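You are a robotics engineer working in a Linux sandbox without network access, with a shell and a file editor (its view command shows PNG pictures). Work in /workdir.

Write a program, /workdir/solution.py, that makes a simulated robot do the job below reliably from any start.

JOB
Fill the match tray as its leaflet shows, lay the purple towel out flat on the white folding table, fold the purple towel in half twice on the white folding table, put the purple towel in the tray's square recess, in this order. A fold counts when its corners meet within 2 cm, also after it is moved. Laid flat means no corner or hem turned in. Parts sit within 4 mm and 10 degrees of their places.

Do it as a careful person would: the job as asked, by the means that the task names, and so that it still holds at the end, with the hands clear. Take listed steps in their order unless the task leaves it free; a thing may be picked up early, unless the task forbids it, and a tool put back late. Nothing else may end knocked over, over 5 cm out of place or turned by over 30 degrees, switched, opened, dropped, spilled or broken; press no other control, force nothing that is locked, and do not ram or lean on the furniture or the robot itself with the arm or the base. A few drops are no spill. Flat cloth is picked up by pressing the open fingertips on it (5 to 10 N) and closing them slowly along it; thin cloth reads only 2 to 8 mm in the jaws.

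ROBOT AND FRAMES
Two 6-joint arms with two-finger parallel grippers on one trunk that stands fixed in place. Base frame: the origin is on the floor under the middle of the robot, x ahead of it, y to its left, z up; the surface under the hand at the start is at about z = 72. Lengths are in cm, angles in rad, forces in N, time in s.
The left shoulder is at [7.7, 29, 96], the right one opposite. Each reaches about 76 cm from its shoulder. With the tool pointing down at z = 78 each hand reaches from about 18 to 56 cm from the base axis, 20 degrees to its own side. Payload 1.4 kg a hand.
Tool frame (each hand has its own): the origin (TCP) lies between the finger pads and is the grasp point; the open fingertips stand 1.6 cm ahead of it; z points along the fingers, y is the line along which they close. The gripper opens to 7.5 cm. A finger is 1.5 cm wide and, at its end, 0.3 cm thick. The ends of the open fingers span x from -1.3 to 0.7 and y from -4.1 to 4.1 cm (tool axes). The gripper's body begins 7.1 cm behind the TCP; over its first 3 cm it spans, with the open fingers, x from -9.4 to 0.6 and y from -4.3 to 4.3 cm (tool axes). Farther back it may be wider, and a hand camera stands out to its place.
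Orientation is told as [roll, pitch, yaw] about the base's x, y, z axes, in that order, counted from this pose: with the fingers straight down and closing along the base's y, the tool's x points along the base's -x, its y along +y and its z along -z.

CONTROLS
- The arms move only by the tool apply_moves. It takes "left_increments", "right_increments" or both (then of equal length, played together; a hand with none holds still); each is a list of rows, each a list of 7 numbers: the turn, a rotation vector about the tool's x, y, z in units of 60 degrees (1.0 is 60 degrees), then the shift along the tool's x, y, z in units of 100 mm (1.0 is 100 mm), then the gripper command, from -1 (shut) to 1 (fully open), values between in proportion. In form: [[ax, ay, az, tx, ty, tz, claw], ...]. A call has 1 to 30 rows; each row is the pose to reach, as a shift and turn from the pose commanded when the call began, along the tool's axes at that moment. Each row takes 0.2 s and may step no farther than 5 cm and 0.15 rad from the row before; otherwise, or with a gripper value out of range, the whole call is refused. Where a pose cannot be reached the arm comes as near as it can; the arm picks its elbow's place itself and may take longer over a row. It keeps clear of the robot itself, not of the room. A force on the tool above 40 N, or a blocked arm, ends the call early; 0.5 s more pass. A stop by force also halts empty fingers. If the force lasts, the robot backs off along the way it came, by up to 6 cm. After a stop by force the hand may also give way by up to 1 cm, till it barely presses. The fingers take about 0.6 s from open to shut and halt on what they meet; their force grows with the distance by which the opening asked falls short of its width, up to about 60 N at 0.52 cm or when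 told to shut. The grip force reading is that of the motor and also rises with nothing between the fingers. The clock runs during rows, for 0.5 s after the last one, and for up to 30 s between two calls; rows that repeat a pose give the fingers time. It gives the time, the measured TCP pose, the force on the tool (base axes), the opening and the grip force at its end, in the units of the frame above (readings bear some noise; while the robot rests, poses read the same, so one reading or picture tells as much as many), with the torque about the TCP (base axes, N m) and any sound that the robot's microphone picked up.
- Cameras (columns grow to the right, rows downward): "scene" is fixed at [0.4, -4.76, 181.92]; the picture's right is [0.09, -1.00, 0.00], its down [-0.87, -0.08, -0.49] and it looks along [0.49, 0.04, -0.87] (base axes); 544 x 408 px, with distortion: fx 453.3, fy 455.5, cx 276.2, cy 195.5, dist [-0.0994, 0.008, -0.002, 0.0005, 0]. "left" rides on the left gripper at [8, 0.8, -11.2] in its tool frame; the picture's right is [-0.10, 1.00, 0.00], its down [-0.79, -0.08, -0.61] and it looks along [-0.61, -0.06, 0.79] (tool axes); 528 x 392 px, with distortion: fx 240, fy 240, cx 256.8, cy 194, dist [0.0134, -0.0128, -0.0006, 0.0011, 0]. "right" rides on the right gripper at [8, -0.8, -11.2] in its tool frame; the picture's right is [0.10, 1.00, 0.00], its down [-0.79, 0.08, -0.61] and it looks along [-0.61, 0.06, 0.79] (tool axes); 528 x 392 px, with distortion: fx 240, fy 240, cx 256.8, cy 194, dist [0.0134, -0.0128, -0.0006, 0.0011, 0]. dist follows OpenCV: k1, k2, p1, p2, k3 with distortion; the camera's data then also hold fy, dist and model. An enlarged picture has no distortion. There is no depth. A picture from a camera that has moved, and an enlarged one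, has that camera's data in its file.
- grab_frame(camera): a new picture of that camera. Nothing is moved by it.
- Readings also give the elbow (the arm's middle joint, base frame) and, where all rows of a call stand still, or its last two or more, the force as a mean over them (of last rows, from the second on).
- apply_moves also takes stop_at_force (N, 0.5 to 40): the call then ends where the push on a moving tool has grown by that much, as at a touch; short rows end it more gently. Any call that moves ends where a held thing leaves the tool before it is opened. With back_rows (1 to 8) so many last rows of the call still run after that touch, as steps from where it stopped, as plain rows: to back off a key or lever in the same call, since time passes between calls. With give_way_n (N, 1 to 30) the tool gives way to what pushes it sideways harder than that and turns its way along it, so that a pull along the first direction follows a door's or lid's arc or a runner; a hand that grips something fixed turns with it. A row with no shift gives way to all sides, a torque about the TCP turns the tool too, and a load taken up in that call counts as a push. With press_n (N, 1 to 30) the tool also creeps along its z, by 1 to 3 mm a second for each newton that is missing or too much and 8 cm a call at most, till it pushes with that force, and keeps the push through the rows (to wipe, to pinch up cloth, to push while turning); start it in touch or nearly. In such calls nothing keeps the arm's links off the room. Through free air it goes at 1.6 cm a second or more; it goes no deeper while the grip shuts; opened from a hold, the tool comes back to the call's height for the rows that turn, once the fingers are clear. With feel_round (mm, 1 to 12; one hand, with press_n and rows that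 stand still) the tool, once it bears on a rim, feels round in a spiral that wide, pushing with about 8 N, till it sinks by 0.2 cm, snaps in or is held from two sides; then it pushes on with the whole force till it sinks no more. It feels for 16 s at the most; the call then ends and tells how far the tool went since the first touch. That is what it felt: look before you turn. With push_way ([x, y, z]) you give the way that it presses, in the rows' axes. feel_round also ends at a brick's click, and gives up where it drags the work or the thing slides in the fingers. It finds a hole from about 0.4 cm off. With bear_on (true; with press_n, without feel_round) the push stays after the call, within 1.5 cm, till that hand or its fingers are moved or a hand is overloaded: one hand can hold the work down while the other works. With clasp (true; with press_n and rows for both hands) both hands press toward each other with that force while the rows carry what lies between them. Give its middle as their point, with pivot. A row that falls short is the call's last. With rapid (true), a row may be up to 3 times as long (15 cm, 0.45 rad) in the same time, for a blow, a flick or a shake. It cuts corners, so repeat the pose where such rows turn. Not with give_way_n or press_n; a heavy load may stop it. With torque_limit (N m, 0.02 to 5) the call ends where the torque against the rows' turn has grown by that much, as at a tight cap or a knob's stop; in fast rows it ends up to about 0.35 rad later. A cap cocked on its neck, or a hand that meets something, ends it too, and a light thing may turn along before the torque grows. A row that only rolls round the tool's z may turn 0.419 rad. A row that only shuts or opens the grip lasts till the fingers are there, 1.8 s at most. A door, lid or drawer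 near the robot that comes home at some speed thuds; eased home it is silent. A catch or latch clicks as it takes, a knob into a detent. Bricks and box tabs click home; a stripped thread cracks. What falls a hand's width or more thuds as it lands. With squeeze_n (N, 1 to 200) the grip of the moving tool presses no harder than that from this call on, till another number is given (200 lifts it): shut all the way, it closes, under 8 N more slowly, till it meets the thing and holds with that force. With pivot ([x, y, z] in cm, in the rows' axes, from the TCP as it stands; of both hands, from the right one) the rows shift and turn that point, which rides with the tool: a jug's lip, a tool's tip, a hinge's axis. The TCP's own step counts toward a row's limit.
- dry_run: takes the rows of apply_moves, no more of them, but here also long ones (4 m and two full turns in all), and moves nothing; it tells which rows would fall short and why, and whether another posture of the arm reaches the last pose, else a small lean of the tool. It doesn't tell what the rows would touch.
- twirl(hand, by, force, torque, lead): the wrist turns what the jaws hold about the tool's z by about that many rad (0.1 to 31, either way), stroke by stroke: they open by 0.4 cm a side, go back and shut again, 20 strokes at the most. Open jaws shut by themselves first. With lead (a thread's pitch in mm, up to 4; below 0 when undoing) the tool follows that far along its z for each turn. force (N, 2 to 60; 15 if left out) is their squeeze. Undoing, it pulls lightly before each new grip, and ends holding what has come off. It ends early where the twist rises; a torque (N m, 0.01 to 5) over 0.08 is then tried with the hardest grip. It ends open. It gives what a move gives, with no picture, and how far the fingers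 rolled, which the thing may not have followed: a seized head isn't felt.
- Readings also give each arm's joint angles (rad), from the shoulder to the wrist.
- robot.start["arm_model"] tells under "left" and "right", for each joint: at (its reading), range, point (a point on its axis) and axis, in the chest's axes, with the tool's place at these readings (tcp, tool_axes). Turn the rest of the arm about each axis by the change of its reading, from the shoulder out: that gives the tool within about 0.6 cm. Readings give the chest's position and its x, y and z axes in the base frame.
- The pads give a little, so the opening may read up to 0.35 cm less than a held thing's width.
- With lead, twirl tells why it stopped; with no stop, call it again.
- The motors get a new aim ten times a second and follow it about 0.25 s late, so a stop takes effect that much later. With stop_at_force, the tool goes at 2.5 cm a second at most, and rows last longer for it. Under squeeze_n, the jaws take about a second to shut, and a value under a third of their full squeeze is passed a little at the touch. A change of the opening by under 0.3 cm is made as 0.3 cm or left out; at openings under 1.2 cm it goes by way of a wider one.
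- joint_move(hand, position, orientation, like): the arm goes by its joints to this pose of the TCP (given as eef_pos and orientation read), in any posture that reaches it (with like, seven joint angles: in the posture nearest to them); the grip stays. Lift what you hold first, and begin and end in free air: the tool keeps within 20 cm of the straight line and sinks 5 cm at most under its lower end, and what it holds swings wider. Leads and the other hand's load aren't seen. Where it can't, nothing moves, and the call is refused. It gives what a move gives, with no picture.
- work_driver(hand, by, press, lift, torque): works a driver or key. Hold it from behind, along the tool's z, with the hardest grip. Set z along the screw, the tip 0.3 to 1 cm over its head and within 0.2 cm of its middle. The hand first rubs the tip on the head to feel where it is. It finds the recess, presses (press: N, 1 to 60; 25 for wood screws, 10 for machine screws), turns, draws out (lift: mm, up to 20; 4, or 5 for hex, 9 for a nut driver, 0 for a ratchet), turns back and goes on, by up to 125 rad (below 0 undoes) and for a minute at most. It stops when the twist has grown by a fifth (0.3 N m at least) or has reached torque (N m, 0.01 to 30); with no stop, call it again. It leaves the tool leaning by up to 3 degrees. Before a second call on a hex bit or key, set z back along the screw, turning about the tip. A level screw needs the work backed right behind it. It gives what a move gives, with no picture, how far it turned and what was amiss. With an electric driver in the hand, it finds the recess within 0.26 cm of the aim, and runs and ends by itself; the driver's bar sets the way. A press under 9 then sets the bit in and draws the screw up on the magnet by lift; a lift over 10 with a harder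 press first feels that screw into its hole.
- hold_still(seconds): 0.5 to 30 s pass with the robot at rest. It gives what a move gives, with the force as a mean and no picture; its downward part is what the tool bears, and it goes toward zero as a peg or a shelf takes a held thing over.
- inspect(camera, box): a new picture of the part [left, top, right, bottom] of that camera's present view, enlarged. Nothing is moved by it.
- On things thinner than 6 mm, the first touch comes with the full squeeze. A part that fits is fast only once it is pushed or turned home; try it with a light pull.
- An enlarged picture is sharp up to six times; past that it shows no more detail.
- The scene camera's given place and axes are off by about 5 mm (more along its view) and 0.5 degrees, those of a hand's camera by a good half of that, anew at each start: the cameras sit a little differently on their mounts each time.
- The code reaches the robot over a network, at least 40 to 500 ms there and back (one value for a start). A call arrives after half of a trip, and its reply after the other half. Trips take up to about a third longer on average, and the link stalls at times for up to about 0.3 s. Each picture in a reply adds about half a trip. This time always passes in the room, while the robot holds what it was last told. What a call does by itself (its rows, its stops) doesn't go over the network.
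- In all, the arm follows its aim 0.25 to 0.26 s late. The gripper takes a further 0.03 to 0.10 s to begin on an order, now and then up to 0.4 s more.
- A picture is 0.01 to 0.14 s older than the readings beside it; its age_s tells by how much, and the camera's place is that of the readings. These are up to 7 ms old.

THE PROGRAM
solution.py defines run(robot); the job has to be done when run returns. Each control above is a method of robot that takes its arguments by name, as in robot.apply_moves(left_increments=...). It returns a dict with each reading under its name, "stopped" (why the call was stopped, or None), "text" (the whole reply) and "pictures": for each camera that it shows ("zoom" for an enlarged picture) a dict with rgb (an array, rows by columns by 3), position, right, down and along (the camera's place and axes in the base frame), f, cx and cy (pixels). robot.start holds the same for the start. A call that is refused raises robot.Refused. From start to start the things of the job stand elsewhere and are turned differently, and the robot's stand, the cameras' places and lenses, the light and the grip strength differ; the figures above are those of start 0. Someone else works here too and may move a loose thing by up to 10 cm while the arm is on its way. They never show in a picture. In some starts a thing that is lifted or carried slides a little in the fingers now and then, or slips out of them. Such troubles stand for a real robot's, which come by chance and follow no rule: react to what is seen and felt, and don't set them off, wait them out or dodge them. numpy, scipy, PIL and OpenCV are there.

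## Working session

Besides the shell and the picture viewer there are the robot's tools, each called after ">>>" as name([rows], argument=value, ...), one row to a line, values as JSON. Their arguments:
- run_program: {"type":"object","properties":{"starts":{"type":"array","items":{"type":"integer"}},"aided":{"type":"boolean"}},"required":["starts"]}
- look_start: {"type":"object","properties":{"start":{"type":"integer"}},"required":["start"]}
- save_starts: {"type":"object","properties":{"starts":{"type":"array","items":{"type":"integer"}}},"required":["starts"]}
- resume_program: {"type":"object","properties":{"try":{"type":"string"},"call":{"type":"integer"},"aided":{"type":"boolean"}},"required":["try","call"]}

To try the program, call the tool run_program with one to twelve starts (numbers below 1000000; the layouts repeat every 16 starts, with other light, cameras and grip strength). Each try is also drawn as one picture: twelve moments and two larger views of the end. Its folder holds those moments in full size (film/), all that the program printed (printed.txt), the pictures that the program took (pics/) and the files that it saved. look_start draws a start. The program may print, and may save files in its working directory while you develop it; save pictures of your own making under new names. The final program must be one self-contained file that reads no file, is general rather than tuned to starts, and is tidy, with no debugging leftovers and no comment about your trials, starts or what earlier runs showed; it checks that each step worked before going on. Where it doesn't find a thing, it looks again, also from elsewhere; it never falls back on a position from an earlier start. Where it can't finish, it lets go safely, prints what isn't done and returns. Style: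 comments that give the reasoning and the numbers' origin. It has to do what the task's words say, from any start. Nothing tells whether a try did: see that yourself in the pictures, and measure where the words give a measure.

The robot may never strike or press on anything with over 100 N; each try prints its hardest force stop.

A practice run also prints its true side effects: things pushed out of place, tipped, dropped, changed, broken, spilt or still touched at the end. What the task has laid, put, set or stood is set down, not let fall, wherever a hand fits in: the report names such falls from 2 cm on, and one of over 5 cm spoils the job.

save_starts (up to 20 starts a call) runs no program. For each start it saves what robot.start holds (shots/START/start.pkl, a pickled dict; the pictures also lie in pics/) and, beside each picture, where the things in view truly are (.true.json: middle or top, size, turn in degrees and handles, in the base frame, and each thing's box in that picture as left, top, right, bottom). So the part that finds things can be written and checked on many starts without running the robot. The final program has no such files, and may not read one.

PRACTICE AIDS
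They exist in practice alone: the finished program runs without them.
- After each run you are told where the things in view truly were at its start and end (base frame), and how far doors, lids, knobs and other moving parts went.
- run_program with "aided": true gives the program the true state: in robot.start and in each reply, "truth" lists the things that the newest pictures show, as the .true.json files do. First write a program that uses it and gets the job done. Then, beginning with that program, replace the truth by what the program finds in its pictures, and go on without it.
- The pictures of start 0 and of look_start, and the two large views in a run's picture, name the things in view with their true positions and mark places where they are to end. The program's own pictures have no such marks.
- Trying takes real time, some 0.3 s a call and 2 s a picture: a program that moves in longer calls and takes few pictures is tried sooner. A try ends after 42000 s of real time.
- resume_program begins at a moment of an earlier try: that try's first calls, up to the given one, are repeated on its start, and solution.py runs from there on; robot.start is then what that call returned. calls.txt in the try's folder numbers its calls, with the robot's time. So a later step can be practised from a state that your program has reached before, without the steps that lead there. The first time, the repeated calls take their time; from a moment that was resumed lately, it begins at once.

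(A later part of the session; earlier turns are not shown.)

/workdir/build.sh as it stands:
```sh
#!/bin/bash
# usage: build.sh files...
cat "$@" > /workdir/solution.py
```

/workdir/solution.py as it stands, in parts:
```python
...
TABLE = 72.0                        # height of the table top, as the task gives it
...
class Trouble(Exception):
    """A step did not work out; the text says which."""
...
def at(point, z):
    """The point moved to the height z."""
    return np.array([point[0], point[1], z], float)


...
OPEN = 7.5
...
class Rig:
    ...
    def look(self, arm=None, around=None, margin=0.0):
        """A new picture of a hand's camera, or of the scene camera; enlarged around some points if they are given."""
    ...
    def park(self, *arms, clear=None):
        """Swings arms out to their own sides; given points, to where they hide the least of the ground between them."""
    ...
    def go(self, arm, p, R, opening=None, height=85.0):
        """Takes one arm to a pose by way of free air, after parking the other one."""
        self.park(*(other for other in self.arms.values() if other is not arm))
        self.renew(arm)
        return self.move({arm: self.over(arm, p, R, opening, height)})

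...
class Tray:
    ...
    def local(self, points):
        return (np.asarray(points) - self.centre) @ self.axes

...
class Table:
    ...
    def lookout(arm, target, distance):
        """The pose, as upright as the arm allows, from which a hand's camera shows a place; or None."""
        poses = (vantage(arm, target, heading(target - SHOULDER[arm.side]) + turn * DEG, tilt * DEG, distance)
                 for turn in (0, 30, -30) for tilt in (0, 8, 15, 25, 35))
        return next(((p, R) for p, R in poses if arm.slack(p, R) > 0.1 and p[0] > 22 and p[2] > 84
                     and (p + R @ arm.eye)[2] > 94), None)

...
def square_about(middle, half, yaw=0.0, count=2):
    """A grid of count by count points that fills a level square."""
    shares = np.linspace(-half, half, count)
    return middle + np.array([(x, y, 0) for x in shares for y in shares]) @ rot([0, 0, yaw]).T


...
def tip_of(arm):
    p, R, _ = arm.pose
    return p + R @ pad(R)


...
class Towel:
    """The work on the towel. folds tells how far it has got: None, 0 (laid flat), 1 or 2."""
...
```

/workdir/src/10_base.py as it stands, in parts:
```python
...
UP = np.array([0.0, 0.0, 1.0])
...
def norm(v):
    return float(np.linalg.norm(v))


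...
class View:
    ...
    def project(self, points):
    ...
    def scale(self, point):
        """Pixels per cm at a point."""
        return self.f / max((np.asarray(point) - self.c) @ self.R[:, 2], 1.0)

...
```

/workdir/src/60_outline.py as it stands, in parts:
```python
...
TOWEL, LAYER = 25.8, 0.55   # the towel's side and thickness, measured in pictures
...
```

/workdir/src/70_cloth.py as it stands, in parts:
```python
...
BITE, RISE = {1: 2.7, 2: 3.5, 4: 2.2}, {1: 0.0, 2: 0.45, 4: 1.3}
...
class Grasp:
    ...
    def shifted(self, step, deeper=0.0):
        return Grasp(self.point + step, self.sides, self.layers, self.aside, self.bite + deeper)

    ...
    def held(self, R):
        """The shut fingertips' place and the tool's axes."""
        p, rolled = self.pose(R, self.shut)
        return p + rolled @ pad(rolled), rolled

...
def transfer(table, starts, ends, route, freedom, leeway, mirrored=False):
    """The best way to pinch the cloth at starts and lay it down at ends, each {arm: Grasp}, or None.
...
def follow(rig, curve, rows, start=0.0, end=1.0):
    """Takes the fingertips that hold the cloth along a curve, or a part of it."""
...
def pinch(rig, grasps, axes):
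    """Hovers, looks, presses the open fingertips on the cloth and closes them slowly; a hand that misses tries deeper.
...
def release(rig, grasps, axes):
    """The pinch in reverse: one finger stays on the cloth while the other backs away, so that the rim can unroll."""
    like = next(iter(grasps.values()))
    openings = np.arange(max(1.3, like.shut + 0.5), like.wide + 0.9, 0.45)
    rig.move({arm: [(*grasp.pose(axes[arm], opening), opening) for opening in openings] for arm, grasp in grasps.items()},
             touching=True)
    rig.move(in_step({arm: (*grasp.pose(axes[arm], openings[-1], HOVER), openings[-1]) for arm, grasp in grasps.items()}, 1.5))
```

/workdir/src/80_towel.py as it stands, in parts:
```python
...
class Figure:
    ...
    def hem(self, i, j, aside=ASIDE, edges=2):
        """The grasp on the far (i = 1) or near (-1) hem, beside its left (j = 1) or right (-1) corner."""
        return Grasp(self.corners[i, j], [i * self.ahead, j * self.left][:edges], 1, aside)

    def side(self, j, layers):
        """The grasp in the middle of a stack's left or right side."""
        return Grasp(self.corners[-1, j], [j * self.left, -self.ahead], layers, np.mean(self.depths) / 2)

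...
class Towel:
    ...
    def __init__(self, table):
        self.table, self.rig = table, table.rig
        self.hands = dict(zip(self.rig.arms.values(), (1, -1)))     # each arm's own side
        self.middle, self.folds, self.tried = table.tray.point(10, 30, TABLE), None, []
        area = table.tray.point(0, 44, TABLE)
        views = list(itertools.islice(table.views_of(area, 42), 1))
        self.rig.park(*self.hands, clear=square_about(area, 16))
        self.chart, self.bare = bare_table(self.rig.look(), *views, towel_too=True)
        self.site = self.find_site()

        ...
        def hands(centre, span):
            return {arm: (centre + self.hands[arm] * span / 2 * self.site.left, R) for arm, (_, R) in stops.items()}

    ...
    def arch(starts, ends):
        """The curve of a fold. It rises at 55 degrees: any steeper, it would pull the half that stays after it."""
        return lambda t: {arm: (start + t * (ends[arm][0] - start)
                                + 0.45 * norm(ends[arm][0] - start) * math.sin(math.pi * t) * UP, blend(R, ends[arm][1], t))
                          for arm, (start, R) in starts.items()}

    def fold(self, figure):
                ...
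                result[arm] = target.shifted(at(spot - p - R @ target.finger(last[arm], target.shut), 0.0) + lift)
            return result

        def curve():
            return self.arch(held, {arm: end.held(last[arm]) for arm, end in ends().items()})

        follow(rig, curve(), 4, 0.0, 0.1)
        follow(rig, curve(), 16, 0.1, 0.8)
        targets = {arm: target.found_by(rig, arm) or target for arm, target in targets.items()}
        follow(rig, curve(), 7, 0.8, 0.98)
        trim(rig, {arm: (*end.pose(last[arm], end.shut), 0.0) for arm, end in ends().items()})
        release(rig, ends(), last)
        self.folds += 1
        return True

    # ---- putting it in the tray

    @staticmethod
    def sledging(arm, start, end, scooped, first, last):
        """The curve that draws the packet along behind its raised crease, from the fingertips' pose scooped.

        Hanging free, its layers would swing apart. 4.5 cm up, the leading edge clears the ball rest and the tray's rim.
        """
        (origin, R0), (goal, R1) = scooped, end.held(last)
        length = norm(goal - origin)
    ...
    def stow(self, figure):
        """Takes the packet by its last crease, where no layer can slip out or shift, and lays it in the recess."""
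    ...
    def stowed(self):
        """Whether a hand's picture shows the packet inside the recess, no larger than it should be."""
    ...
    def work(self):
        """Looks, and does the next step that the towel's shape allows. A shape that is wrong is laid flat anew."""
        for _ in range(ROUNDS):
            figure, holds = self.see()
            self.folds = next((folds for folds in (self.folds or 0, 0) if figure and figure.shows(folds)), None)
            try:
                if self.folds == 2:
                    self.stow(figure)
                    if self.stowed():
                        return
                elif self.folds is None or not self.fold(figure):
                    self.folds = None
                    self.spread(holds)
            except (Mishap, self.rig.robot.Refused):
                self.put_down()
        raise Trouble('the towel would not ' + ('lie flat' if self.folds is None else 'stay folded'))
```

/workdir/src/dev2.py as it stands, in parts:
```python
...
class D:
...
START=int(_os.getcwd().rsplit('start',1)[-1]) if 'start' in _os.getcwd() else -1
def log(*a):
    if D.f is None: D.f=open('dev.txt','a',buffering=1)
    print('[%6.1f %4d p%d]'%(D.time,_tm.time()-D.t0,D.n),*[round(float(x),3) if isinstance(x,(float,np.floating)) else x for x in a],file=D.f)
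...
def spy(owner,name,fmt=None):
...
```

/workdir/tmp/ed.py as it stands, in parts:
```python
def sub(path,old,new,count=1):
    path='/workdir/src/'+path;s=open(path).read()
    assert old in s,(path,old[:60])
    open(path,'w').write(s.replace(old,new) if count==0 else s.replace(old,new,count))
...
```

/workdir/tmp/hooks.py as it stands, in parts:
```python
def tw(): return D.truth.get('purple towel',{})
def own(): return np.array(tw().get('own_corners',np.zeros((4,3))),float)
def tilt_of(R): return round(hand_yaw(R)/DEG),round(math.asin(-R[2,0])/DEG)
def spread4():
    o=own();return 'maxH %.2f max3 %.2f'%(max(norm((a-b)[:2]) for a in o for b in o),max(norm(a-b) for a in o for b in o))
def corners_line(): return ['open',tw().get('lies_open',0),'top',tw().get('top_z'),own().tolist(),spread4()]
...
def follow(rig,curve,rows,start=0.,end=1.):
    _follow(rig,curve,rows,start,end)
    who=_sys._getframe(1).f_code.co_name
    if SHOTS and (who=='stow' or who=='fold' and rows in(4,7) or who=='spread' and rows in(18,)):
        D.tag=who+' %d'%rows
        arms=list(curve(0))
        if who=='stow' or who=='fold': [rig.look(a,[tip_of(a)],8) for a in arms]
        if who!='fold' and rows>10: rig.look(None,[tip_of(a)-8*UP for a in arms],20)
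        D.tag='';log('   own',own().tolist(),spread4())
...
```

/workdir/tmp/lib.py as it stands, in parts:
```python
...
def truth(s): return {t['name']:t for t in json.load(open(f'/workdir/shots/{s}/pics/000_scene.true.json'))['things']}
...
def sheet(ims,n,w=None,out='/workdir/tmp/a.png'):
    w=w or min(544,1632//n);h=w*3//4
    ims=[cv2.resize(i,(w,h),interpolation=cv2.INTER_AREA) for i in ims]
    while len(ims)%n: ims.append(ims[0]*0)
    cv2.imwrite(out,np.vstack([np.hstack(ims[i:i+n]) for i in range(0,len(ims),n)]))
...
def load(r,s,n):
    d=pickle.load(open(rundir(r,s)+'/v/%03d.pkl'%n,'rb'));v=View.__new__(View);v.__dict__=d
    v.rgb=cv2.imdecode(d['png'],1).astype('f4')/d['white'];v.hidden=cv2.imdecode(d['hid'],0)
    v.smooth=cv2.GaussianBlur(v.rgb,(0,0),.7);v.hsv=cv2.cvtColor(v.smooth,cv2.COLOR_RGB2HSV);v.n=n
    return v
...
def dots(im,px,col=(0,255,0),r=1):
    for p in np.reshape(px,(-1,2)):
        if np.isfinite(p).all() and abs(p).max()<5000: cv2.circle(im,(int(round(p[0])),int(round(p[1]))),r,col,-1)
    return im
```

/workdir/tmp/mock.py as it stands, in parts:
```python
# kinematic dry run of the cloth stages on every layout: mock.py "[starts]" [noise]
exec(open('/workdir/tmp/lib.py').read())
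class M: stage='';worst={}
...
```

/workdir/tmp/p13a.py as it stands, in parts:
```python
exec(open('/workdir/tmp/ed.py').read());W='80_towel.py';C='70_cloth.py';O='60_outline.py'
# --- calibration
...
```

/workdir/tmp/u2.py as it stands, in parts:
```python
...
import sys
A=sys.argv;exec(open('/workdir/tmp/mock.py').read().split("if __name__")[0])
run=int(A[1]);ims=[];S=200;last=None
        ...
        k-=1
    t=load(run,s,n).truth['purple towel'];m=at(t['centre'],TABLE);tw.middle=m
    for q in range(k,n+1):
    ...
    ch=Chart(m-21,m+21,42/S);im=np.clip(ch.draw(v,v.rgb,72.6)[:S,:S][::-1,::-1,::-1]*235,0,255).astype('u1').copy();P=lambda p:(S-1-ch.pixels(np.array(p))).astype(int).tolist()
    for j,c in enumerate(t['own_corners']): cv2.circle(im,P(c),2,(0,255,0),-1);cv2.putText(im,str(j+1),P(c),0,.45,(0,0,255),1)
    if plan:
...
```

```bash
cd /workdir; cat > tmp/v1.py <<'E'
exec(open('/workdir/tmp/lib.py').read())
ims=[]
for s,n in (96,92),(103,98),(105,73),(106,93),(107,105),(110,85):
    for k in range(n,n+4):
        v=load(24,s,k)
        print(s,k,v.tag,v.cam,round(v.scale(np.array([35,15,72])),1))
        if v.tag=='views_of' or (v.cam!='scene' and v.tag not in('found_by',) and 'fold' not in v.tag):
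            o=np.array(v.truth['purple towel']['own_corners'])
            im=np.clip(v.rgb[:,:,::-1]*420,0,255).astype('u1').copy()
            dots(im,v.project(o),(0,255,0),1);cv2.putText(im,f'{s}/{k}',(4,22),0,.8,(0,0,255),2)
            ims.append(im);break
sheet(ims,3)
E
python3 tmp/v1.py
```

```text
96 92 see scene 2.8
96 93 see scene 9.1
96 94 found_by left 20.0
96 95 fold 4 left 22.7
103 98 see scene 3.3
103 99 see scene 9.2
103 100 found_by left 18.3
103 101 fold 4 left 19.3
105 73 see scene 4.4
105 74 see scene 9.0
105 75 found_by left 18.4
105 76 fold 4 left 19.9
106 93 see scene 3.4
106 94 see scene 10.8
106 95 found_by left 19.5
106 96 fold 4 left 20.8
107 105 see scene 3.5
107 106 see scene 8.2
107 107 found_by left 19.0
107 108 fold 4 left 20.9
110 85 see scene 2.8
110 86 see scene 9.3
110 87 found_by left 20.4
110 88 fold 4 left 22.0Traceback (most recent call last):
  File "/workdir/tmp/v1.py", line 12, in <module>
    sheet(ims,3)
    ~~~~~^^^^^^^
  File "<string>", line 13, in sheet
    return _nx.concatenate(arrs, 0, dtype=dtype, casting=casting)
           ~~~~~~~~~~~~~~~^^^^^^^^^^^^^^^^^^^^^^^^^^^^^^^^^^^^^^^
ValueError: need at least one array to concatenate
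```

View /workdir/tmp/a.png

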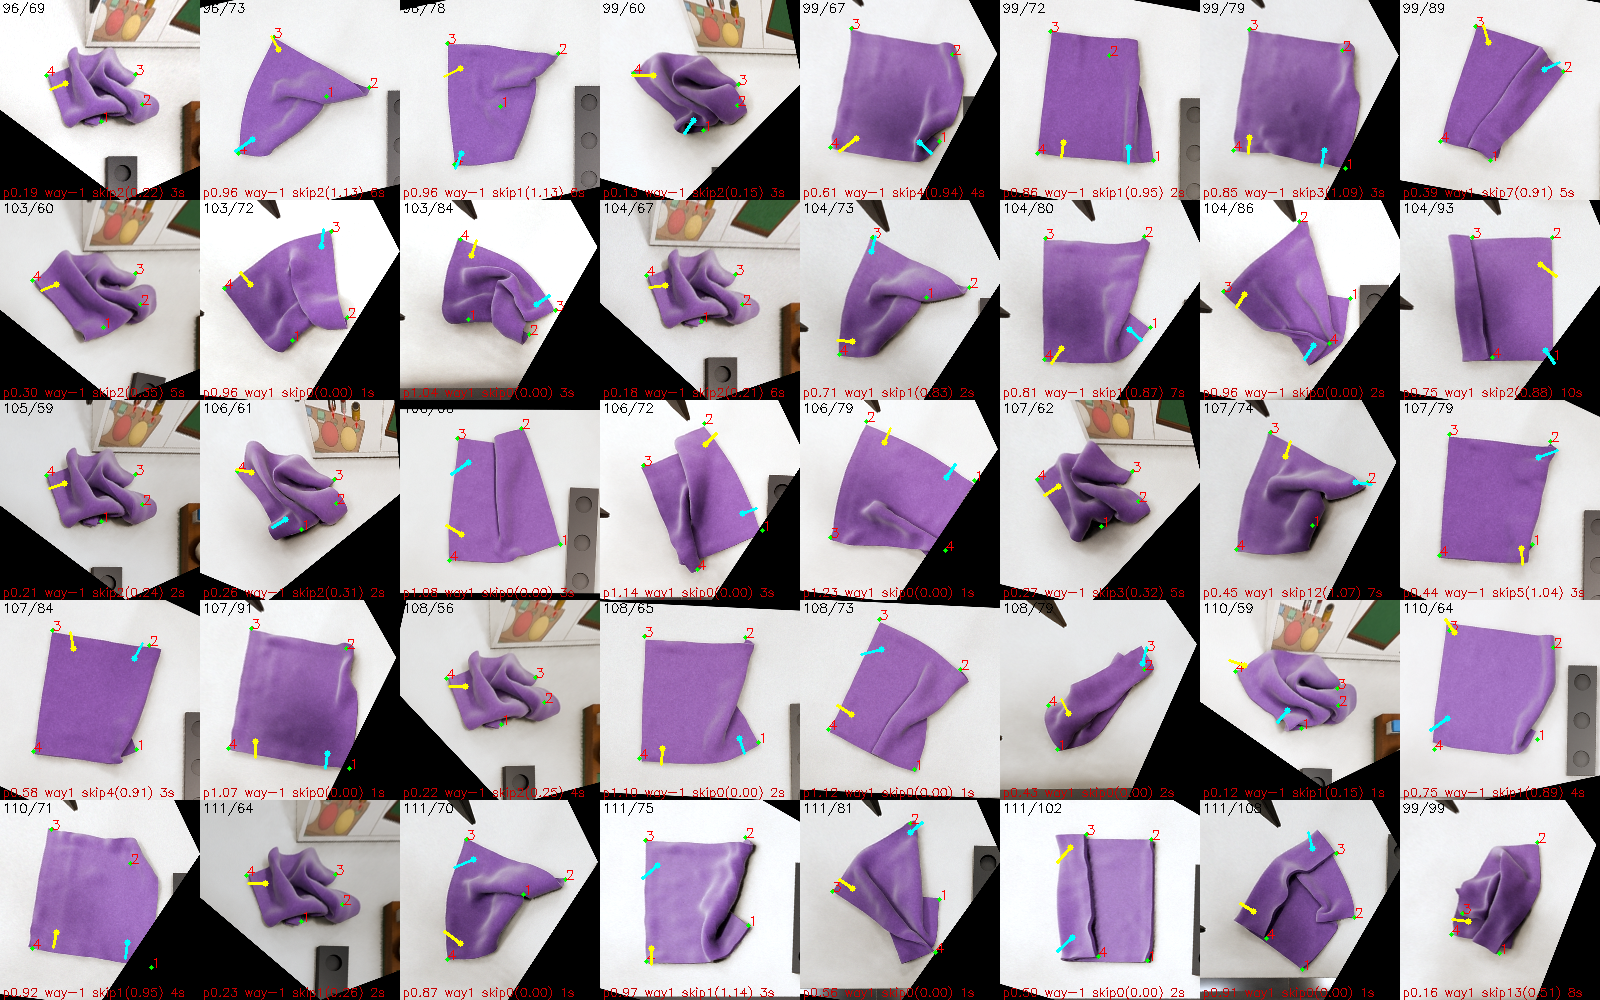

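```bash
cd /workdir; cat > tmp/v1.py <<'E'
exec(open('/workdir/tmp/lib.py').read())
ims=[]
for s,n in (96,92),(103,98),(105,73),(106,93),(107,105),(110,85):
    for k in n+1,n+2:
        v=load(24,s,k)
        o=np.array(v.truth['purple towel']['own_corners'])
        im=np.clip(v.rgb[:,:,::-1]*330,0,255).astype('u1').copy()
        dots(im,v.project(o),(0,255,0),1);cv2.putText(im,f'{s}/{k}',(4,22),0,.8,(0,0,255),2)
        ims.append(im)
sheet(ims,4)
E
python3 tmp/v1.py
```

```text
(no output)
```

View /workdir/tmp/a.png

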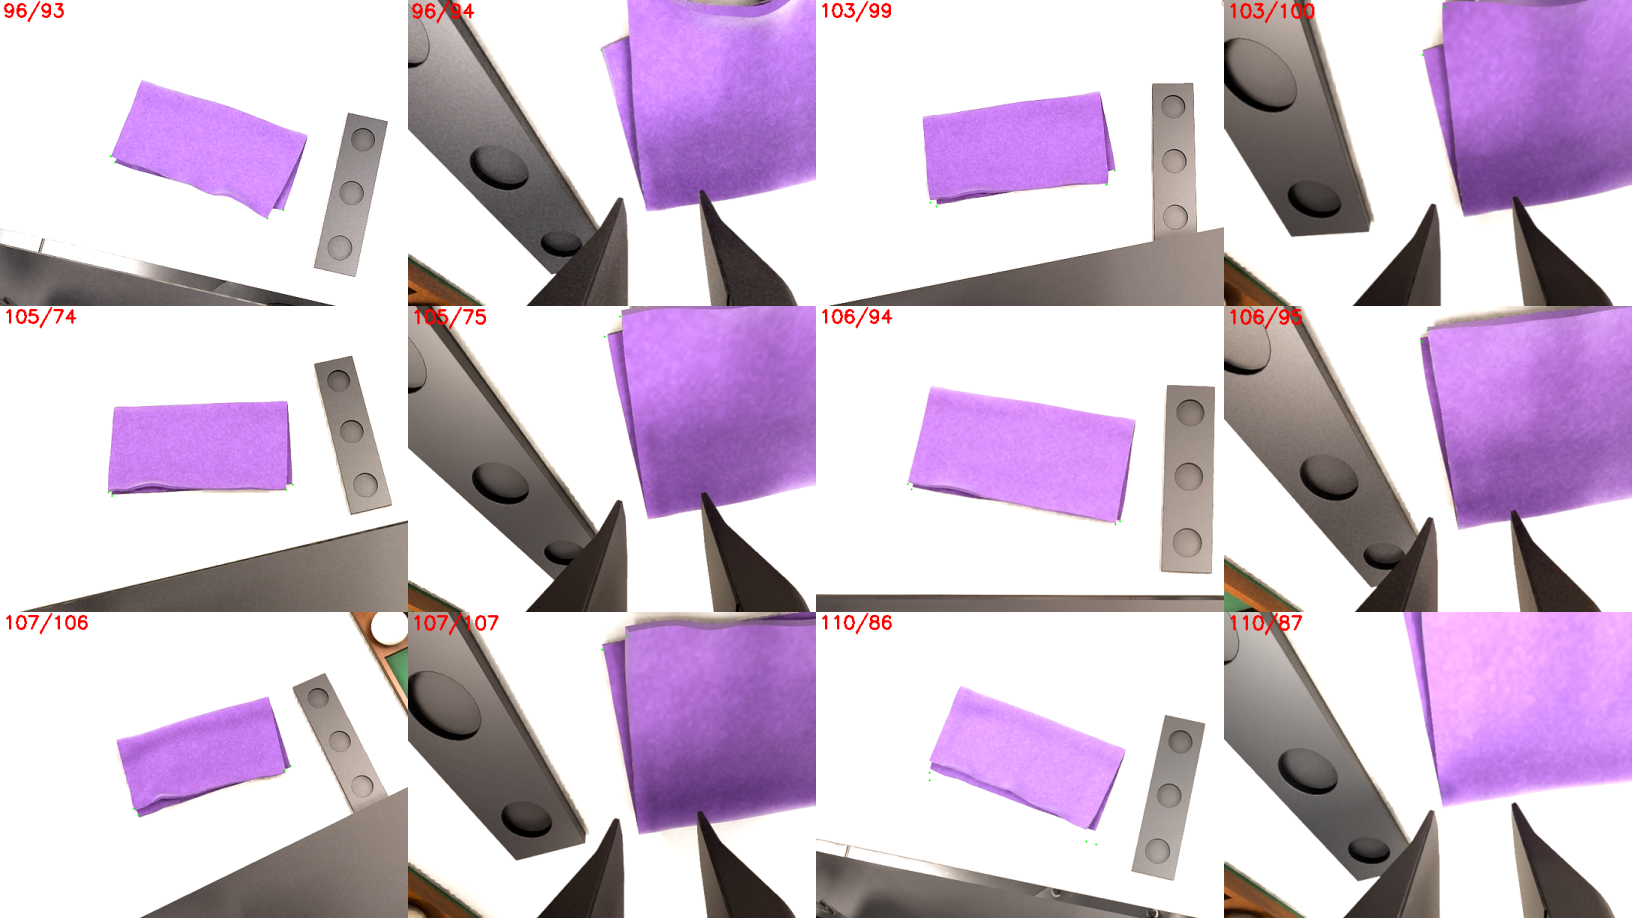

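```bash
cd /workdir; cat >> tmp/hooks.py <<'E'
spy(Towel,'plan_stow',lambda r,s,a,f:[tilt_of(r[2]),tilt_of(r[3]),'end',s.table.tray.local(r[1].point)])
spy(G,'scoop',lambda r,rig,a,g,R:['gap',round(a.gap,2),'tip',tip_of(a),'F',a.force])
spy(G,'approach',lambda r,rig,stops:[][0])
def closeups(self,tag,hand=True):
    """pictures for developing the corner check"""
    rig,table=self.rig,self.table
    rig.park(*self.hands,clear=square_about(self.middle,16));D.tag=tag+' whole';rig.look()
    o=own();spots=[o[o[:,1].argmax()]]+([o[o[:,1].argmin()]] if self.folds==1 else [])
    for p in spots: D.tag=tag+' scene';rig.look(None,[p],5)
    if hand:
        D.tag=tag+' hand';arm=rig.arms['left' if tag!='stowed' else 'right']
        pose=table.lookout(arm,at(o.mean(0),TABLE),28)
        if pose:
            rig.go(arm,*pose,OPEN)
            for p in spots: rig.look(arm,[p],5)
    D.tag='';log('closeups',tag,'CORNERS',*corners_line())
_fold=Towel.fold
def _f(self,figure):
    r=_fold(self,figure)
    if r and CLOSE: closeups(self,'fold%d'%self.folds)
    return r
Towel.fold=_f
_stowed=Towel.stowed
def _s(self):
    r=_stowed(self)
    if CLOSE: closeups(self,'stowed')
    return r
Towel.stowed=_s
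CLOSE=True
E
cat > tmp/e9.py <<'E'

ROUNDS=10
_see9=Towel.see
def _s9(self):
    if D.time>930 and self.folds is None or self.middle[2]>TABLE+.1: raise Trouble('dev cap')
    return _see9(self)
Towel.see=_s9
_fetch9=fetch
def fetch(table,part):
    if D.time>640: raise Trouble('dev cap')
    return _fetch9(table,part)
_run=run
def run(robot):
    try: _run(robot)
    except Exception as e:
        log(_tb.format_exc()); print('error',repr(e))
    D.rig.look();log('FINAL CORNERS',*corners_line());print(spread4())
E
./build.sh src/[1-9]0_*.py src/dev2.py tmp/hooks.py tmp/e9.py; python3 -c "
import ast;ast.parse(open('solution.py').read())
exec(open('solution.py').read())"; cat tmp/mock.py | head -60
```

```text
# kinematic dry run of the cloth stages on every layout: mock.py "[starts]" [noise]
exec(open('/workdir/tmp/lib.py').read())
class M: stage='';worst={}
def gap2(poses): return spacing(poses)
def gap2_old(poses):
    clouds=[]
    for arm,(p,R) in poses.items():
        j=arm.skeleton(arm.joints(p,R)[0])[0];clouds.append(np.r_[np.linspace(j[1],j[2],6),j[3:4],p+gripper_points(arm,3.0)@R.T])
    r=np.where(np.arange(len(clouds[0]))<7,5.0,0.0);return (cdist(*clouds)-r-r[:,None]).min()
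def play(self,tracks,touching,options):
    n=len(next(iter(tracks.values())))
    for i in range(n):
        poses={a:a.pose[:2] for a in self.arms.values()};w=M.worst.setdefault(M.stage,[9,9,9])
        for arm,t in tracks.items():
            q,st=solve(arm.side,*t[i][:2]);p,R=arm.pose_at(q);w[0]=min(w[0],(q-LIMITS[:,0]).min(),(LIMITS[:,1]-q).min())
            w[1]=min(w[1],M.table.clearance(p+gripper_points(arm,3.0)@R.T,None,False));poses[arm]=p,R
        if norm(np.subtract(*[x[0] for x in poses.values()]))<45: w[2]=min(w[2],gap2(poses))
    for arm,t in tracks.items():
        arm.command,arm.opening=t[-1][:2],t[-1][2];arm.read=solve(arm.side,*arm.command)[0];arm.gap=max(.9,arm.opening)
Rig.play=play;Rig.renew=lambda s,a:None;Rig.look=lambda s,*a,**k:s.scene;Arm.pushing=lambda s,p,R,f:(p,R)
def bare_table(*v,**k):
    chart=Chart((10,-70),(75,80),.5);P=np.dstack([chart.xy,chart.xy[...,0]*0+72]).reshape(-1,3);u,w,_=M.table.tray.local(P).T
    k=M.T['black ball rest'];L=(P-k['centre'])@rot([0,0,k['yaw']*DEG])
    bare=(u>-20)&(u<27)&(w>11)&(w<75)&~((abs(L[:,0])<3.5)&(abs(L[:,1])<12))&(P[:,0]>19)
    return chart,cv2.distanceTransform(np.pad(bare.reshape(chart.xy.shape[:2]),1).astype('u1'),cv2.DIST_L2,5)[1:-1,1:-1]*.5
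Grasp.found_by=lambda s,*a:s
Table.update_tray=lambda *a:None
def att(R): return round(hand_yaw(R)/DEG),round(math.asin(-R[2,0])/DEG)
_p=pinch;_r=release;_ps=Towel.plan_stow
def ps(s,a,f):
    r=_ps(s,a,f);M.info.append('STOW tilt %d u %.1f'%(att(r[2])[1],s.table.tray.local(r[1].rim)[0]-RECESS_U));return r
Towel.plan_stow=ps
def pinch(rig,g,ax): M.info.append(M.stage+' '+str([att(R) for R in ax.values()]).replace(' ',''));return _p(rig,g,ax)
def release(rig,g,ax): M.info.append('>'+str([att(R) for R in ax.values()]).replace(' ',''));return _r(rig,g,ax)
def setup(s):
    rig=rig_of(s);M.T=T=truth(s);t=T['wooden match tray'];tray=Tray(*t['centre'][:2],(t['yaw']+90)*DEG)
    M.table=table=Table(rig,tray);M.worst={};M.info=[]
    for a in rig.arms.values(): a.band*=0
    for p in table.parts: p.centre,p.axes,p.seated=p.seat(tray),tray.axes,True
    M.stage='site';return Towel(table)
if __name__=='__main__':
  rs=np.random.RandomState(1);noise=float(sys.argv[2]) if len(sys.argv)>2 else 0
  for s in eval(sys.argv[1]):
    t0=time.time();tw=setup(s);rig=tw.rig;S=tw.site;tray=tw.table.tray;out=[]
    if noise: S=Figure.upright(S.middle+np.r_[rs.randn(2)*noise,0],TOWEL/2,heading(S.ahead)+rs.randn()*3*DEG*noise)
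    try:
        for i in 1,-1:
            M.stage='spread%d'%i;tw.middle=S.middle;tw.spread([(1,0,[S.hem(i,1),S.hem(i,-1)])]);rig.park(*tw.hands)
        M.stage='fold1';tw.folds=0;out.append(tw.fold(S))
        c=S.corners;mid={j:(c[1,j]+c[-1,j])/2 for j in(1,-1)};H=Figure(np.array([c[-1,-1],mid[-1],mid[1],c[-1,1]]))
        rig.park(*tw.hands);M.stage='fold2';tw.folds=1;out.append(tw.fold(H))
        Q=Figure(np.array([c[-1,1],mid[1],S.middle,(c[-1,-1]+c[-1,1])/2]));rig.park(*tw.hands);M.stage='stow';tw.stow(Q)
    except (Trouble,Mishap) as e: out.append(repr(e))
    print(s,'tray',tray.centre[:2],'site',S.middle[:2],round(heading(S.ahead)/DEG),out,'%.0fs'%(time.time()-t0),' '.join(M.info))
    print('      ',{k:np.round(w,2).tolist() for k,w in M.worst.items() if k!='site'})
```

```bash
cd /workdir; for s in 96 97 99 101 103 104 105 106 107 108 110 111; do echo "$s: $(grep -E '^\[' runs/024_start$s/dev.txt | tail -1 | cut -c1-22) $(stat -c '%y' runs/024_start$s/v/000.pkl | cut -c12-19) $(stat -c '%y' runs/024_start$s/dev.txt | cut -c12-19) fill-end $(grep find_site runs/024_start$s/dev.txt | cut -c1-20)"; done; cat src/40_parts.py
```

```text
96: [ 630.4 3120 p108] FIN 06:51:54 07:43:53 fill-end [ 370.2 1398 p66] fi
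97: [ 765.6 3310 p116] FIN 06:52:47 07:47:55 fill-end [ 341.5 1156 p61] fi
99: [ 980.7 4024 p107] FIN 06:51:55 07:58:56 fill-end [ 462.1 1584 p57] fi
101: [2044.0 5619 p268] FIN 06:52:48 08:26:24 fill-end 
103: [ 728.2 3366 p116] FIN 06:52:41 07:48:45 fill-end [ 316.9 1045 p57] fi
104: [ 889.9 3608 p117] FIN 06:51:56 07:52:02 fill-end [ 379.2 1274 p64] fi
105: [ 564.4 2730 p89] FINA 06:51:52 07:37:20 fill-end [ 361.5 1365 p56] fi
106: [ 774.1 3618 p109] FIN 06:52:45 07:53:02 fill-end [ 363.1 1332 p58] fi
107: [ 835.2 3971 p120] FIN 06:52:43 07:58:53 fill-end [ 371.4 1377 p59] fi
108: [ 783.8 3534 p99] FINA 06:52:42 07:51:34 fill-end [ 328.6 1171 p53] fi
110: [ 611.1 3080 p101] FIN 06:51:56 07:43:15 fill-end [ 316.0 1017 p56] fi
111: [ 909.0 3949 p113] FIN 06:51:52 07:57:40 fill-end [ 370.1 1394 p61] fi


# ---------------------------------------------------------------------------------------------- seeing the parts
# In the leaflet's order. Each part has its half width, its height, its colour (hue, spread, least saturation) and the
# prisms that make its outline: half width, lower and upper end, and whether it bears that colour. The prisms were
# fitted to enlarged pictures, so they allow for the rounded rims.

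BALL = 3.075
CHALK = [(1.10, 2.4, 2.68, True), (1.18, 0.03, 2.35, False)]
KINDS = {
    'white ball': (BALL, 2 * BALL, None, []),
    'red ball': (BALL, 2 * BALL, (2, 13, 0.5), []),
    'yellow ball': (BALL, 2 * BALL, (43, 12, 0.33), []),
    'blue chalk': (1.2, 2.7, (209, 18, 0.3), CHALK),
    'green chalk': (1.2, 2.7, (141, 20, 0.28), CHALK),
    'timer': (1.2, 5.0, (24, 10, 0.36), [(1.19, 4.5, 4.97, True), (1.19, 0.03, 0.5, True)]),
    'pick': (0.8, 4.2, (2, 13, 0.36), [(0.79, 3.0, 4.1, True), (0.78, 0.05, 2.9, False)]),
    'shaper': (1.4, 3.0, (43, 12, 0.28), [(1.39, 0.05, 2.92, True)]),
}


def hull_mask(view, points, margin=0.0):
    """The part of a picture that a convex body with these points covers, with a margin in cm."""
    mask = np.zeros(view.rgb.shape[:2], np.uint8)
    if ((points - view.c) @ view.R[:, 2]).max() > 1:
        hull = cv2.convexHull(np.clip(view.project(points), -9000, 9000).round().astype(np.int32))
        cv2.fillConvexPoly(mask, hull, 1)
        if margin:
            cv2.polylines(mask, [hull], True, 1, int(min(2 * margin * view.scale(points.mean(0)), 200)) + 1)
    return mask


def hull_area(pixels):
    """The area and the middle of the convex hull of some pixels."""
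    m = cv2.moments(cv2.convexHull(np.reshape(pixels, (-1, 2)).astype(np.float32)))
    return m['m00'], np.array([m['m10'], m['m01']]) / max(m['m00'], 1e-9)


class Part:
    """A part and what is known of it: its middle and its own axes (z is its upward axis), or None for both."""

    def __init__(self, name):
        self.name = name
        self.half, self.height, self.colour, self.prisms = KINDS[name]
        self.ball, self.square = not self.prisms, HOLES[name][3]
        self.centre = self.axes = None
        self.likeness, self.refuted = 0.0, []
        self.seated = False

    def seat(self, tray):
        """Where its middle belongs. A ball rests on the rim of its hole, the rest on the tray's floor."""
        u, v, size, _ = HOLES[self.name]
        return tray.point(u, v, TRAY_TOP + math.sqrt(BALL ** 2 - size ** 2) if self.ball else TRAY_FLOOR + self.height / 2)

    def tint(self, view):
        if not self.colour:
            return (ramp(view.hsv[..., 1], 0.4, 0.32) * ramp(view.hsv[..., 2], 0.3, 0.4)).astype(np.float32)
        tint = view.tint(*self.colour, 0.12)
        if self.name == 'shaper':   # its top is a dark disc in a brass ring that may glare, so its patches are filled in
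            for blob in cv2.findContours((tint > 0.3).astype(np.uint8), cv2.RETR_EXTERNAL, cv2.CHAIN_APPROX_SIMPLE)[0]:
                if cv2.contourArea(blob) > 0.25 * hull_area(blob)[0]:
                    cv2.fillConvexPoly(tint, cv2.convexHull(blob), 1.0)
        return tint

    def outline(self, eye):
        """The outline in the part's own axes as seen from the point eye, and which of its points are coloured."""
        if self.ball:
            way, share = unit(eye), BALL / norm(eye)
            across = unit(np.cross(way, [0.1, 1.0, 0.2]))
            edges = ring(np.zeros(3), BALL * math.sqrt(1 - share ** 2), 48) @ np.array([across, np.cross(way, across), way])
            edges[0] += way * BALL * share
            return edges, np.ones(48, bool)
        pieces, coloured = [], []
        for half, low, high, tinted in self.prisms:
            low, high = low - self.height / 2, high - self.height / 2
            rim = oblong(np.zeros(3), (half, half), 0.25) if self.square else ring(np.zeros(3), half, 36)
            near = ((eye - rim[0]) * rim[2]).sum(1) > 0
            # On the near side the outline follows the lower rim, on the far side the upper one.
            rim[0, :, 2] = np.where(near == (eye[2] > high), low, high)
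            own = [rim if tinted else rim[:, near]]
            if self.square:
                radius = half * math.sqrt(2) - 0.05
                sides = sorted((toward((i + 0.5) * math.pi / 2) for i in range(4)),
                               key=lambda side: wrap(heading(eye - radius * side) - heading(eye)))[::3]
            else:
                spread = math.acos(min(1.0, half / max(norm(eye[:2]), 1e-6)))
                sides, radius = [toward(heading(eye) + k * spread) for k in (-1, 1)], half
            if norm(eye[:2]) > 3 * half:
                own += [np.array([[at(radius * side, z)], [UP], [side]])
                        for side in sides for z in np.arange(low + 0.2, high - 0.15, 0.2)]
            pieces += own
            coloured += [tinted] * sum(piece.shape[1] for piece in own)
        return np.concatenate(pieces, 1), np.array(coloured)

    def contour(self, view, centre, axes, coloured_only=False):
        """Points on its outline when it lies so."""
        edges, coloured = self.outline((view.c - centre) @ axes)
        return centre + edges[0][coloured | (not coloured_only)] @ axes.T

    def fit(self, view, centre, axes, shift, turn, reaches):
        """Fits the outline to a picture, given how far the guess may be off in shift and turn (3 numbers each).

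        Returns the middle, the axes and how much of the outline fits.
        """
        tint = self.tint(view)
        if self.name in ('red ball', 'yellow ball', 'shaper'):   # a glossy rim mirrors the table and loses its colour
            tint = cv2.dilate(tint, np.ones((2 * round(0.3 * view.scale(centre)) + 1,) * 2, np.uint8))
        x = np.zeros(6)
        spread = np.maximum(np.r_[shift, turn], 1e-4)
        # The plain body is hard to tell from shadows, so it joins in only for the last, short search.
        for stage in reaches[:-1], reaches[-1:]:
            edges, coloured = self.outline((view.c - centre - x[:3]) @ rot(x[3:]) @ axes)
            if len(stage) > 1:
                edges, coloured = edges[:, coloured], coloured[coloured]

            def model(change):
                moved = edges @ (rot(change[3:]) @ axes).T
                moved[0] += centre + change[:3]
                return view, moved

            def contrast(inner, outer, deep):
                step = np.linalg.norm(inner - outer, axis=-1)
                if not self.colour:
                    return 3 * step * (sample(tint, deep) > 0.5)
                paler = np.linalg.norm(outer / (outer.sum(-1, keepdims=True) + 0.1)
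                                       - inner / (inner.sum(-1, keepdims=True) + 0.1), axis=-1)
                return np.where(coloured[:, None], (step + 2 * paler) / 3 * (sample(tint, deep) > 0.4), step)

            x, quality = fit_edges(model, x, spread, stage, contrast)
        return centre + x[:3], rot(x[3:]) @ axes, quality

    def sightings(self, view, blocked):
        """Where a picture may show the part standing on the table: a list of (likeness, middle, yaw)."""
        if not self.colour:
            return self.pale_sightings(view, blocked)
        mask = ((self.tint(view) > 0.5) & (blocked == 0)).astype(np.uint8)
        mask = cv2.morphologyEx(mask, cv2.MORPH_CLOSE, np.ones((3, 3), np.uint8))
        found = []
        for blob in cv2.findContours(mask, cv2.RETR_EXTERNAL, cv2.CHAIN_APPROX_NONE)[0]:
            area, middle = hull_area(blob)
            if area < 8 or view.rays(middle)[2] > -0.3:
                continue
            level = TABLE + self.height / 2
            centre, yaw = view.on_plane(middle, level), 0.0
            if self.square:
                top = view.on_plane(blob[:, 0], TABLE + self.height)[:, :2]
                yaw = cv2.minAreaRect(top.astype(np.float32))[2] * DEG
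            for _ in range(2):
                expected, own = hull_area(view.project(self.contour(view, centre, rot([0, 0, yaw]), True)))
                centre = centre + view.on_plane(middle, level) - view.on_plane(own, level)
            shape = hull_mask(view, self.contour(view, centre, rot([0, 0, yaw]), True))
            covered = cv2.fillConvexPoly(np.zeros_like(shape), cv2.convexHull(blob), 1)
            found.append(((shape & covered).sum() / max((shape | covered).sum(), 1), centre, yaw))
        return found

    def pale_sightings(self, view, blocked):
        """The white ball has no colour to go by, so every place is tried for a round, faint edge with white inside."""
        corners = view.on_plane([(0, 0), (view.size[0], 0), view.size, (0, view.size[1])], TABLE + BALL)
        chart = Chart(np.maximum(corners.min(0)[:2], (10, -75)), np.minimum(corners.max(0)[:2], (75, 75)), 0.3)
        centres = np.c_[chart.xy.reshape(-1, 2), np.full(chart.xy[..., 0].size, TABLE + BALL)]
        pale = self.tint(view) * (blocked == 0)
        centres = centres[sample(pale, view.project(centres)) > 0.5]
        if not len(centres):
            return []
        ways = (centres - view.c) / np.linalg.norm(centres - view.c, axis=1, keepdims=True)
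        across = np.cross(ways, view.R[:, 1])
        across /= np.linalg.norm(across, axis=1, keepdims=True)
        middle = view.project(centres)
        axes = [view.project(centres + BALL * d) - view.project(centres - BALL * d) for d in (across, np.cross(ways, across))]
        blur, logs = max(0.8, 0.12 * view.scale(np.median(centres, 0))), np.log(view.rgb + 0.1)
        detail = cv2.GaussianBlur(logs, (0, 0), blur) - cv2.GaussianBlur(logs, (0, 0), 3 * blur)    # no soft shadows
        gy, gx = np.gradient(detail, axis=(0, 1))
        # The edge's direction at twice its angle, so that it is the same for a light ball and a dark one.
        grain = np.dstack([(gx * gx - gy * gy).sum(-1), (2 * gx * gy).sum(-1)])
        grain /= (gx * gx + gy * gy).sum(-1, keepdims=True) + np.float32(0.003 / blur) ** 2
        score, inside = np.zeros(len(centres)), np.zeros(len(centres))
        for angle in np.arange(32) * math.pi / 16:
            spoke = (axes[0] * math.cos(angle) + axes[1] * math.sin(angle)) / 2
            tx, ty = (axes[1] * math.cos(angle) - axes[0] * math.sin(angle)).T
            a, b = sample(grain, middle + spoke).T
            agreement = (a * (ty * ty - tx * tx) - 2 * b * tx * ty) / (tx * tx + ty * ty)
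            score += agreement * abs(agreement) / 32
            inside += (sample(pale, middle + 0.7 * spoke) + sample(pale, middle + 0.25 * spoke)) / 64
        score *= ramp(inside, 0.6, 0.9)
        found = []
        for _ in range(3):
            best, place = score.max(), centres[score.argmax()]
            score[np.linalg.norm(centres - place, axis=1) < BALL] = 0
            if best > 0.3:
                centre, _, quality = self.fit(view, place, np.eye(3), [0.5, 0.5, 0.3], [0, 0, 0], (0.5, 0.3, 0.15))
                found.append(((best + quality) / 2, centre, 0.0))
        return found
```

```bash
cd /workdir; cp -r src src_bak_ctx14a; cat > tmp/p14a.py <<'E'
exec(open('/workdir/tmp/ed.py').read());W='80_towel.py'; C='70_cloth.py'; O='60_outline.py'
sub(W,'''    # ---- putting it in the tray
''','''    def corners_meet(self, figure):
        return True

    def unfold(self, figure):
        """Takes the last fold back. A hand that is rolled as for half of a stack's layers catches only the upper half."""
        if self.folds == 1:
            starts, ends = ({arm: figure.hem(i, j) for arm, j in self.hands.items()} for i in (-1, 1))
        else:
            starts, ends = ({self.rig.arms['left']: figure.side(j, 2)} for j in (1, -1))
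        # The upper rim may lie inside the one that shows, hence the deeper bite. Half a centimetre more pulls the crease out.
        lift = (RISE[2 ** self.folds] - RISE[2 ** (self.folds - 1)]) * UP
        starts = {arm: start.shifted(lift, 0.6) for arm, start in starts.items()}
        ends = {arm: end.shifted((TOWEL / 2 + 0.5) * end.sides[0], 0.6) for arm, end in ends.items()}
        plan = transfer(self.table, starts, ends, self.arch, 30, 30, mirrored=True)
        if not plan:
            return False
        _, first, last = plan
        pinch(self.rig, starts, first)
        curve = self.arch({arm: (tip_of(arm), arm.pose[1]) for arm in starts},
                          {arm: end.held(last[arm]) for arm, end in ends.items()})
        follow(self.rig, curve, 4, 0.0, 0.1)
        follow(self.rig, curve, 22, 0.1)
        release(self.rig, ends, last)
        self.folds -= 1
        return True

    # ---- putting it in the tray
''')
sub(W,'''                if self.folds == 2:
                    self.stow(figure)
                    if self.stowed():
                        return
                elif''','''                if self.folds and not self.corners_meet(figure) and self.unfold(figure):
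                    continue
                if self.folds == 2:
                    self.stow(figure)
                    if not self.stowed():
                        raise Trouble('the towel does not lie neatly in the recess')
                    return
                if''')
E
python3 tmp/p14a.py
python3 - <<'E'
s=open('/workdir/tmp/hooks.py').read()
a=s.index('_fold=Towel.fold');b=s.index('_stowed=Towel.stowed')
s=s[:a]+"spy(Towel,'unfold')\n"+s[b:]
s=s.replace("rig.park(*self.hands,clear=square_about(self.middle,16));D.tag=tag+' whole';rig.look()","rig.park(*self.hands,clear=square_about(self.middle,16))")
s=s.replace("who=='spread' and rows in(18,)","who=='spread' and rows in(18,) or who=='unfold' and rows==4").replace("if who=='stow' or who=='fold': [","if who!='spread': [").replace("who=='fold' and rows in(4,7)","who=='fold' and rows==7")
open('/workdir/tmp/hooks.py','w').write(s)
s=open('/workdir/tmp/e9.py').read()
s=s.replace("ROUNDS=10\n","""ROUNDS=16
FORCED=set()
def _cm(self,figure):
    closeups(self,'fold%d'%self.folds)
    o=own();d=np.linalg.norm((o[:,None]-o)[...,:2],axis=-1);worst=np.sort(d,1)[:,1].max() if self.folds==1 else d.max()
    log('corners_meet true',worst)
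    if D.time>820: return True
    if START%2 and self.folds not in FORCED and D.time<720: FORCED.add(self.folds);return False
    return worst<(1.6 if self.folds==1 else 1.8)
Towel.corners_meet=_cm
""").replace("if D.time>930 and self.folds is None or self.middle[2]>TABLE+.1","if D.time>900 and self.folds is None or D.time>1000")
open('/workdir/tmp/e9.py','w').write(s)
s=open('/workdir/tmp/mock.py').read()
s=s.replace("rig.park(*tw.hands);M.stage='fold2';","rig.park(*tw.hands);M.stage='unfold1';tw.folds=1;out.append(tw.unfold(H));rig.park(*tw.hands);M.stage='fold2';")
s=s.replace("rig.park(*tw.hands);M.stage='stow';","rig.park(*tw.hands);M.stage='unfold2';tw.folds=2;out.append(tw.unfold(Q));rig.park(*tw.hands);M.stage='stow';")
open('/workdir/tmp/mock.py','w').write(s)
E
python3 tmp/mock.py "[0,1,3,5,7,9,11,13,14,15]" 2>&1 | cut -c1-420 | grep -v '^      '
```

```text
0 tray [ 39.5 -29.9] site [41. 15.] -8 [True, True, True, True] 6s spread1 [(-98,18),(82,31)] >[(-98,18),(82,31)] spread-1 [(-98,25),(82,25)] >[(-98,25),(82,25)] fold1 [(-98,18),(82,31)] >[(-98,18),(82,31)] unfold1 [(-98,18),(82,31)] >[(-98,18),(82,31)] fold2 [(-8,10)] >[(-8,10)] unfold2 [(-8,10)] >[(-8,10)] STOW tilt 4 u 0.0 >[(0,4)]
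1 tray [ 39.5 -34.9] site [40.  9.] 0 [True, True, True, True] 7s spread1 [(-90,18),(90,31)] >[(-90,18),(90,31)] spread-1 [(-90,25),(90,25)] >[(-90,25),(90,25)] fold1 [(-90,18),(90,31)] >[(-90,18),(90,31)] unfold1 [(-90,18),(90,31)] >[(-90,18),(90,31)] fold2 [(0,10)] >[(0,10)] unfold2 [(0,10)] >[(0,10)] STOW tilt 4 u 0.0 >[(0,4)]
3 tray [ 34.5 -19.9] site [41. 25.] -8 [True, True, True, True] 5s spread1 [(-98,10),(62,41)] >[(-98,10),(62,41)] spread-1 [(-88,18),(82,31)] >[(-88,18),(82,31)] fold1 [(-98,10),(72,41)] >[(-98,10),(-268,36)] unfold1 [(-98,10),(82,36)] >[(-98,10),(72,41)] fold2 [(-8,10)] >[(-8,10)] unfold2 [(-8,10)] >[(-8,10)] STOW tilt 0 u 0.0 >[(0,0)]
5 tray [ 34.5 -34.9] site [40. 10.] 0 [True, True, True, True] 8s spread1 [(-90,18),(90,31)] >[(-90,18),(90,31)] spread-1 [(-90,25),(90,25)] >[(-90,25),(90,25)] fold1 [(-90,18),(90,31)] >[(-90,18),(90,31)] unfold1 [(-90,18),(90,31)] >[(-90,18),(90,31)] fold2 [(0,10)] >[(0,10)] unfold2 [(0,10)] >[(0,10)] STOW tilt 0 u 0.0 >[(0,0)]
7 tray [ 34.5 -34.9] site [40. 10.] 0 [True, True, True, True] 7s spread1 [(-90,18),(90,31)] >[(-90,18),(90,31)] spread-1 [(-90,25),(90,25)] >[(-90,25),(90,25)] fold1 [(-90,18),(90,31)] >[(-90,18),(90,31)] unfold1 [(-90,18),(90,31)] >[(-90,18),(90,31)] fold2 [(0,10)] >[(0,10)] unfold2 [(0,10)] >[(0,10)] STOW tilt 0 u 0.0 >[(0,0)]
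9 tray [ 39.5 -29.9] site [43. 17.] -16 [True, True, True, True] 5s spread1 [(-106,18),(74,31)] >[(-106,18),(74,31)] spread-1 [(-106,18),(74,31)] >[(-106,18),(74,31)] fold1 [(-106,18),(74,31)] >[(-106,18),(74,31)] unfold1 [(-106,18),(74,31)] >[(-106,18),(74,31)] fold2 [(-16,10)] >[(-16,10)] unfold2 [(-16,10)] >[(-16,10)] STOW tilt 4 u 0.0 >[(0,4)]
11 tray [ 34.5 -19.9] site [41. 24.] -8 [True, True, True, True] 6s spread1 [(-98,10),(72,41)] >[(-98,10),(72,41)] spread-1 [(-88,25),(82,25)] >[(-88,25),(82,25)] fold1 [(-98,10),(72,41)] >[(-98,10),(-268,36)] unfold1 [(-98,10),(82,36)] >[(-98,10),(72,41)] fold2 [(-8,10)] >[(-8,10)] unfold2 [(-8,10)] >[(-8,10)] STOW tilt 0 u 0.0 >[(0,0)]
13 tray [ 39.5 -29.9] site [41. 15.] -8 [True, True, True, True] 6s spread1 [(-98,18),(82,31)] >[(-98,18),(82,31)] spread-1 [(-98,25),(82,25)] >[(-98,25),(82,25)] fold1 [(-98,18),(82,31)] >[(-98,18),(82,31)] unfold1 [(-98,18),(82,31)] >[(-98,18),(82,31)] fold2 [(-8,10)] >[(-8,10)] unfold2 [(-8,10)] >[(-8,10)] STOW tilt 4 u 0.0 >[(0,4)]
14 tray [ 39.5 -29.9] site [41. 15.] -8 [True, True, True, True] 6s spread1 [(-98,18),(82,31)] >[(-98,18),(82,31)] spread-1 [(-98,25),(82,25)] >[(-98,25),(82,25)] fold1 [(-98,18),(82,31)] >[(-98,18),(82,31)] unfold1 [(-98,18),(82,31)] >[(-98,18),(82,31)] fold2 [(-8,10)] >[(-8,10)] unfold2 [(-8,10)] >[(-8,10)] STOW tilt 4 u 0.0 >[(0,4)]
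15 tray [ 39.5 -34.9] site [40.  8.] 0 [True, True, True, True] 7s spread1 [(-90,18),(90,31)] >[(-90,18),(90,31)] spread-1 [(-90,25),(90,25)] >[(-90,25),(90,25)] fold1 [(-90,25),(90,25)] >[(-90,25),(90,25)] unfold1 [(-90,25),(90,25)] >[(-90,25),(90,25)] fold2 [(0,10)] >[(0,10)] unfold2 [(0,10)] >[(0,10)] STOW tilt 4 u 0.0 >[(0,4)]
```

```bash
cd /workdir; ./build.sh src/[1-9]0_*.py src/dev2.py tmp/hooks.py tmp/e9.py; python3 -c "exec(open('solution.py').read())"; cat tmp/e9.py | head -24
```

```text
ROUNDS=16
FORCED=set()
def _cm(self,figure):
    closeups(self,'fold%d'%self.folds)
    o=own();d=np.linalg.norm((o[:,None]-o)[...,:2],axis=-1);worst=np.sort(d,1)[:,1].max() if self.folds==1 else d.max()
    log('corners_meet true',worst)
    if D.time>820: return True
    if START%2 and self.folds not in FORCED and D.time<720: FORCED.add(self.folds);return False
    return worst<(1.6 if self.folds==1 else 1.8)
Towel.corners_meet=_cm
_see9=Towel.see
def _s9(self):
    if D.time>900 and self.folds is None or D.time>1000: raise Trouble('dev cap')
    return _see9(self)
Towel.see=_s9
_fetch9=fetch
def fetch(table,part):
    if D.time>640: raise Trouble('dev cap')
    return _fetch9(table,part)
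_run=run
def run(robot):
    try: _run(robot)
    except Exception as e:
```

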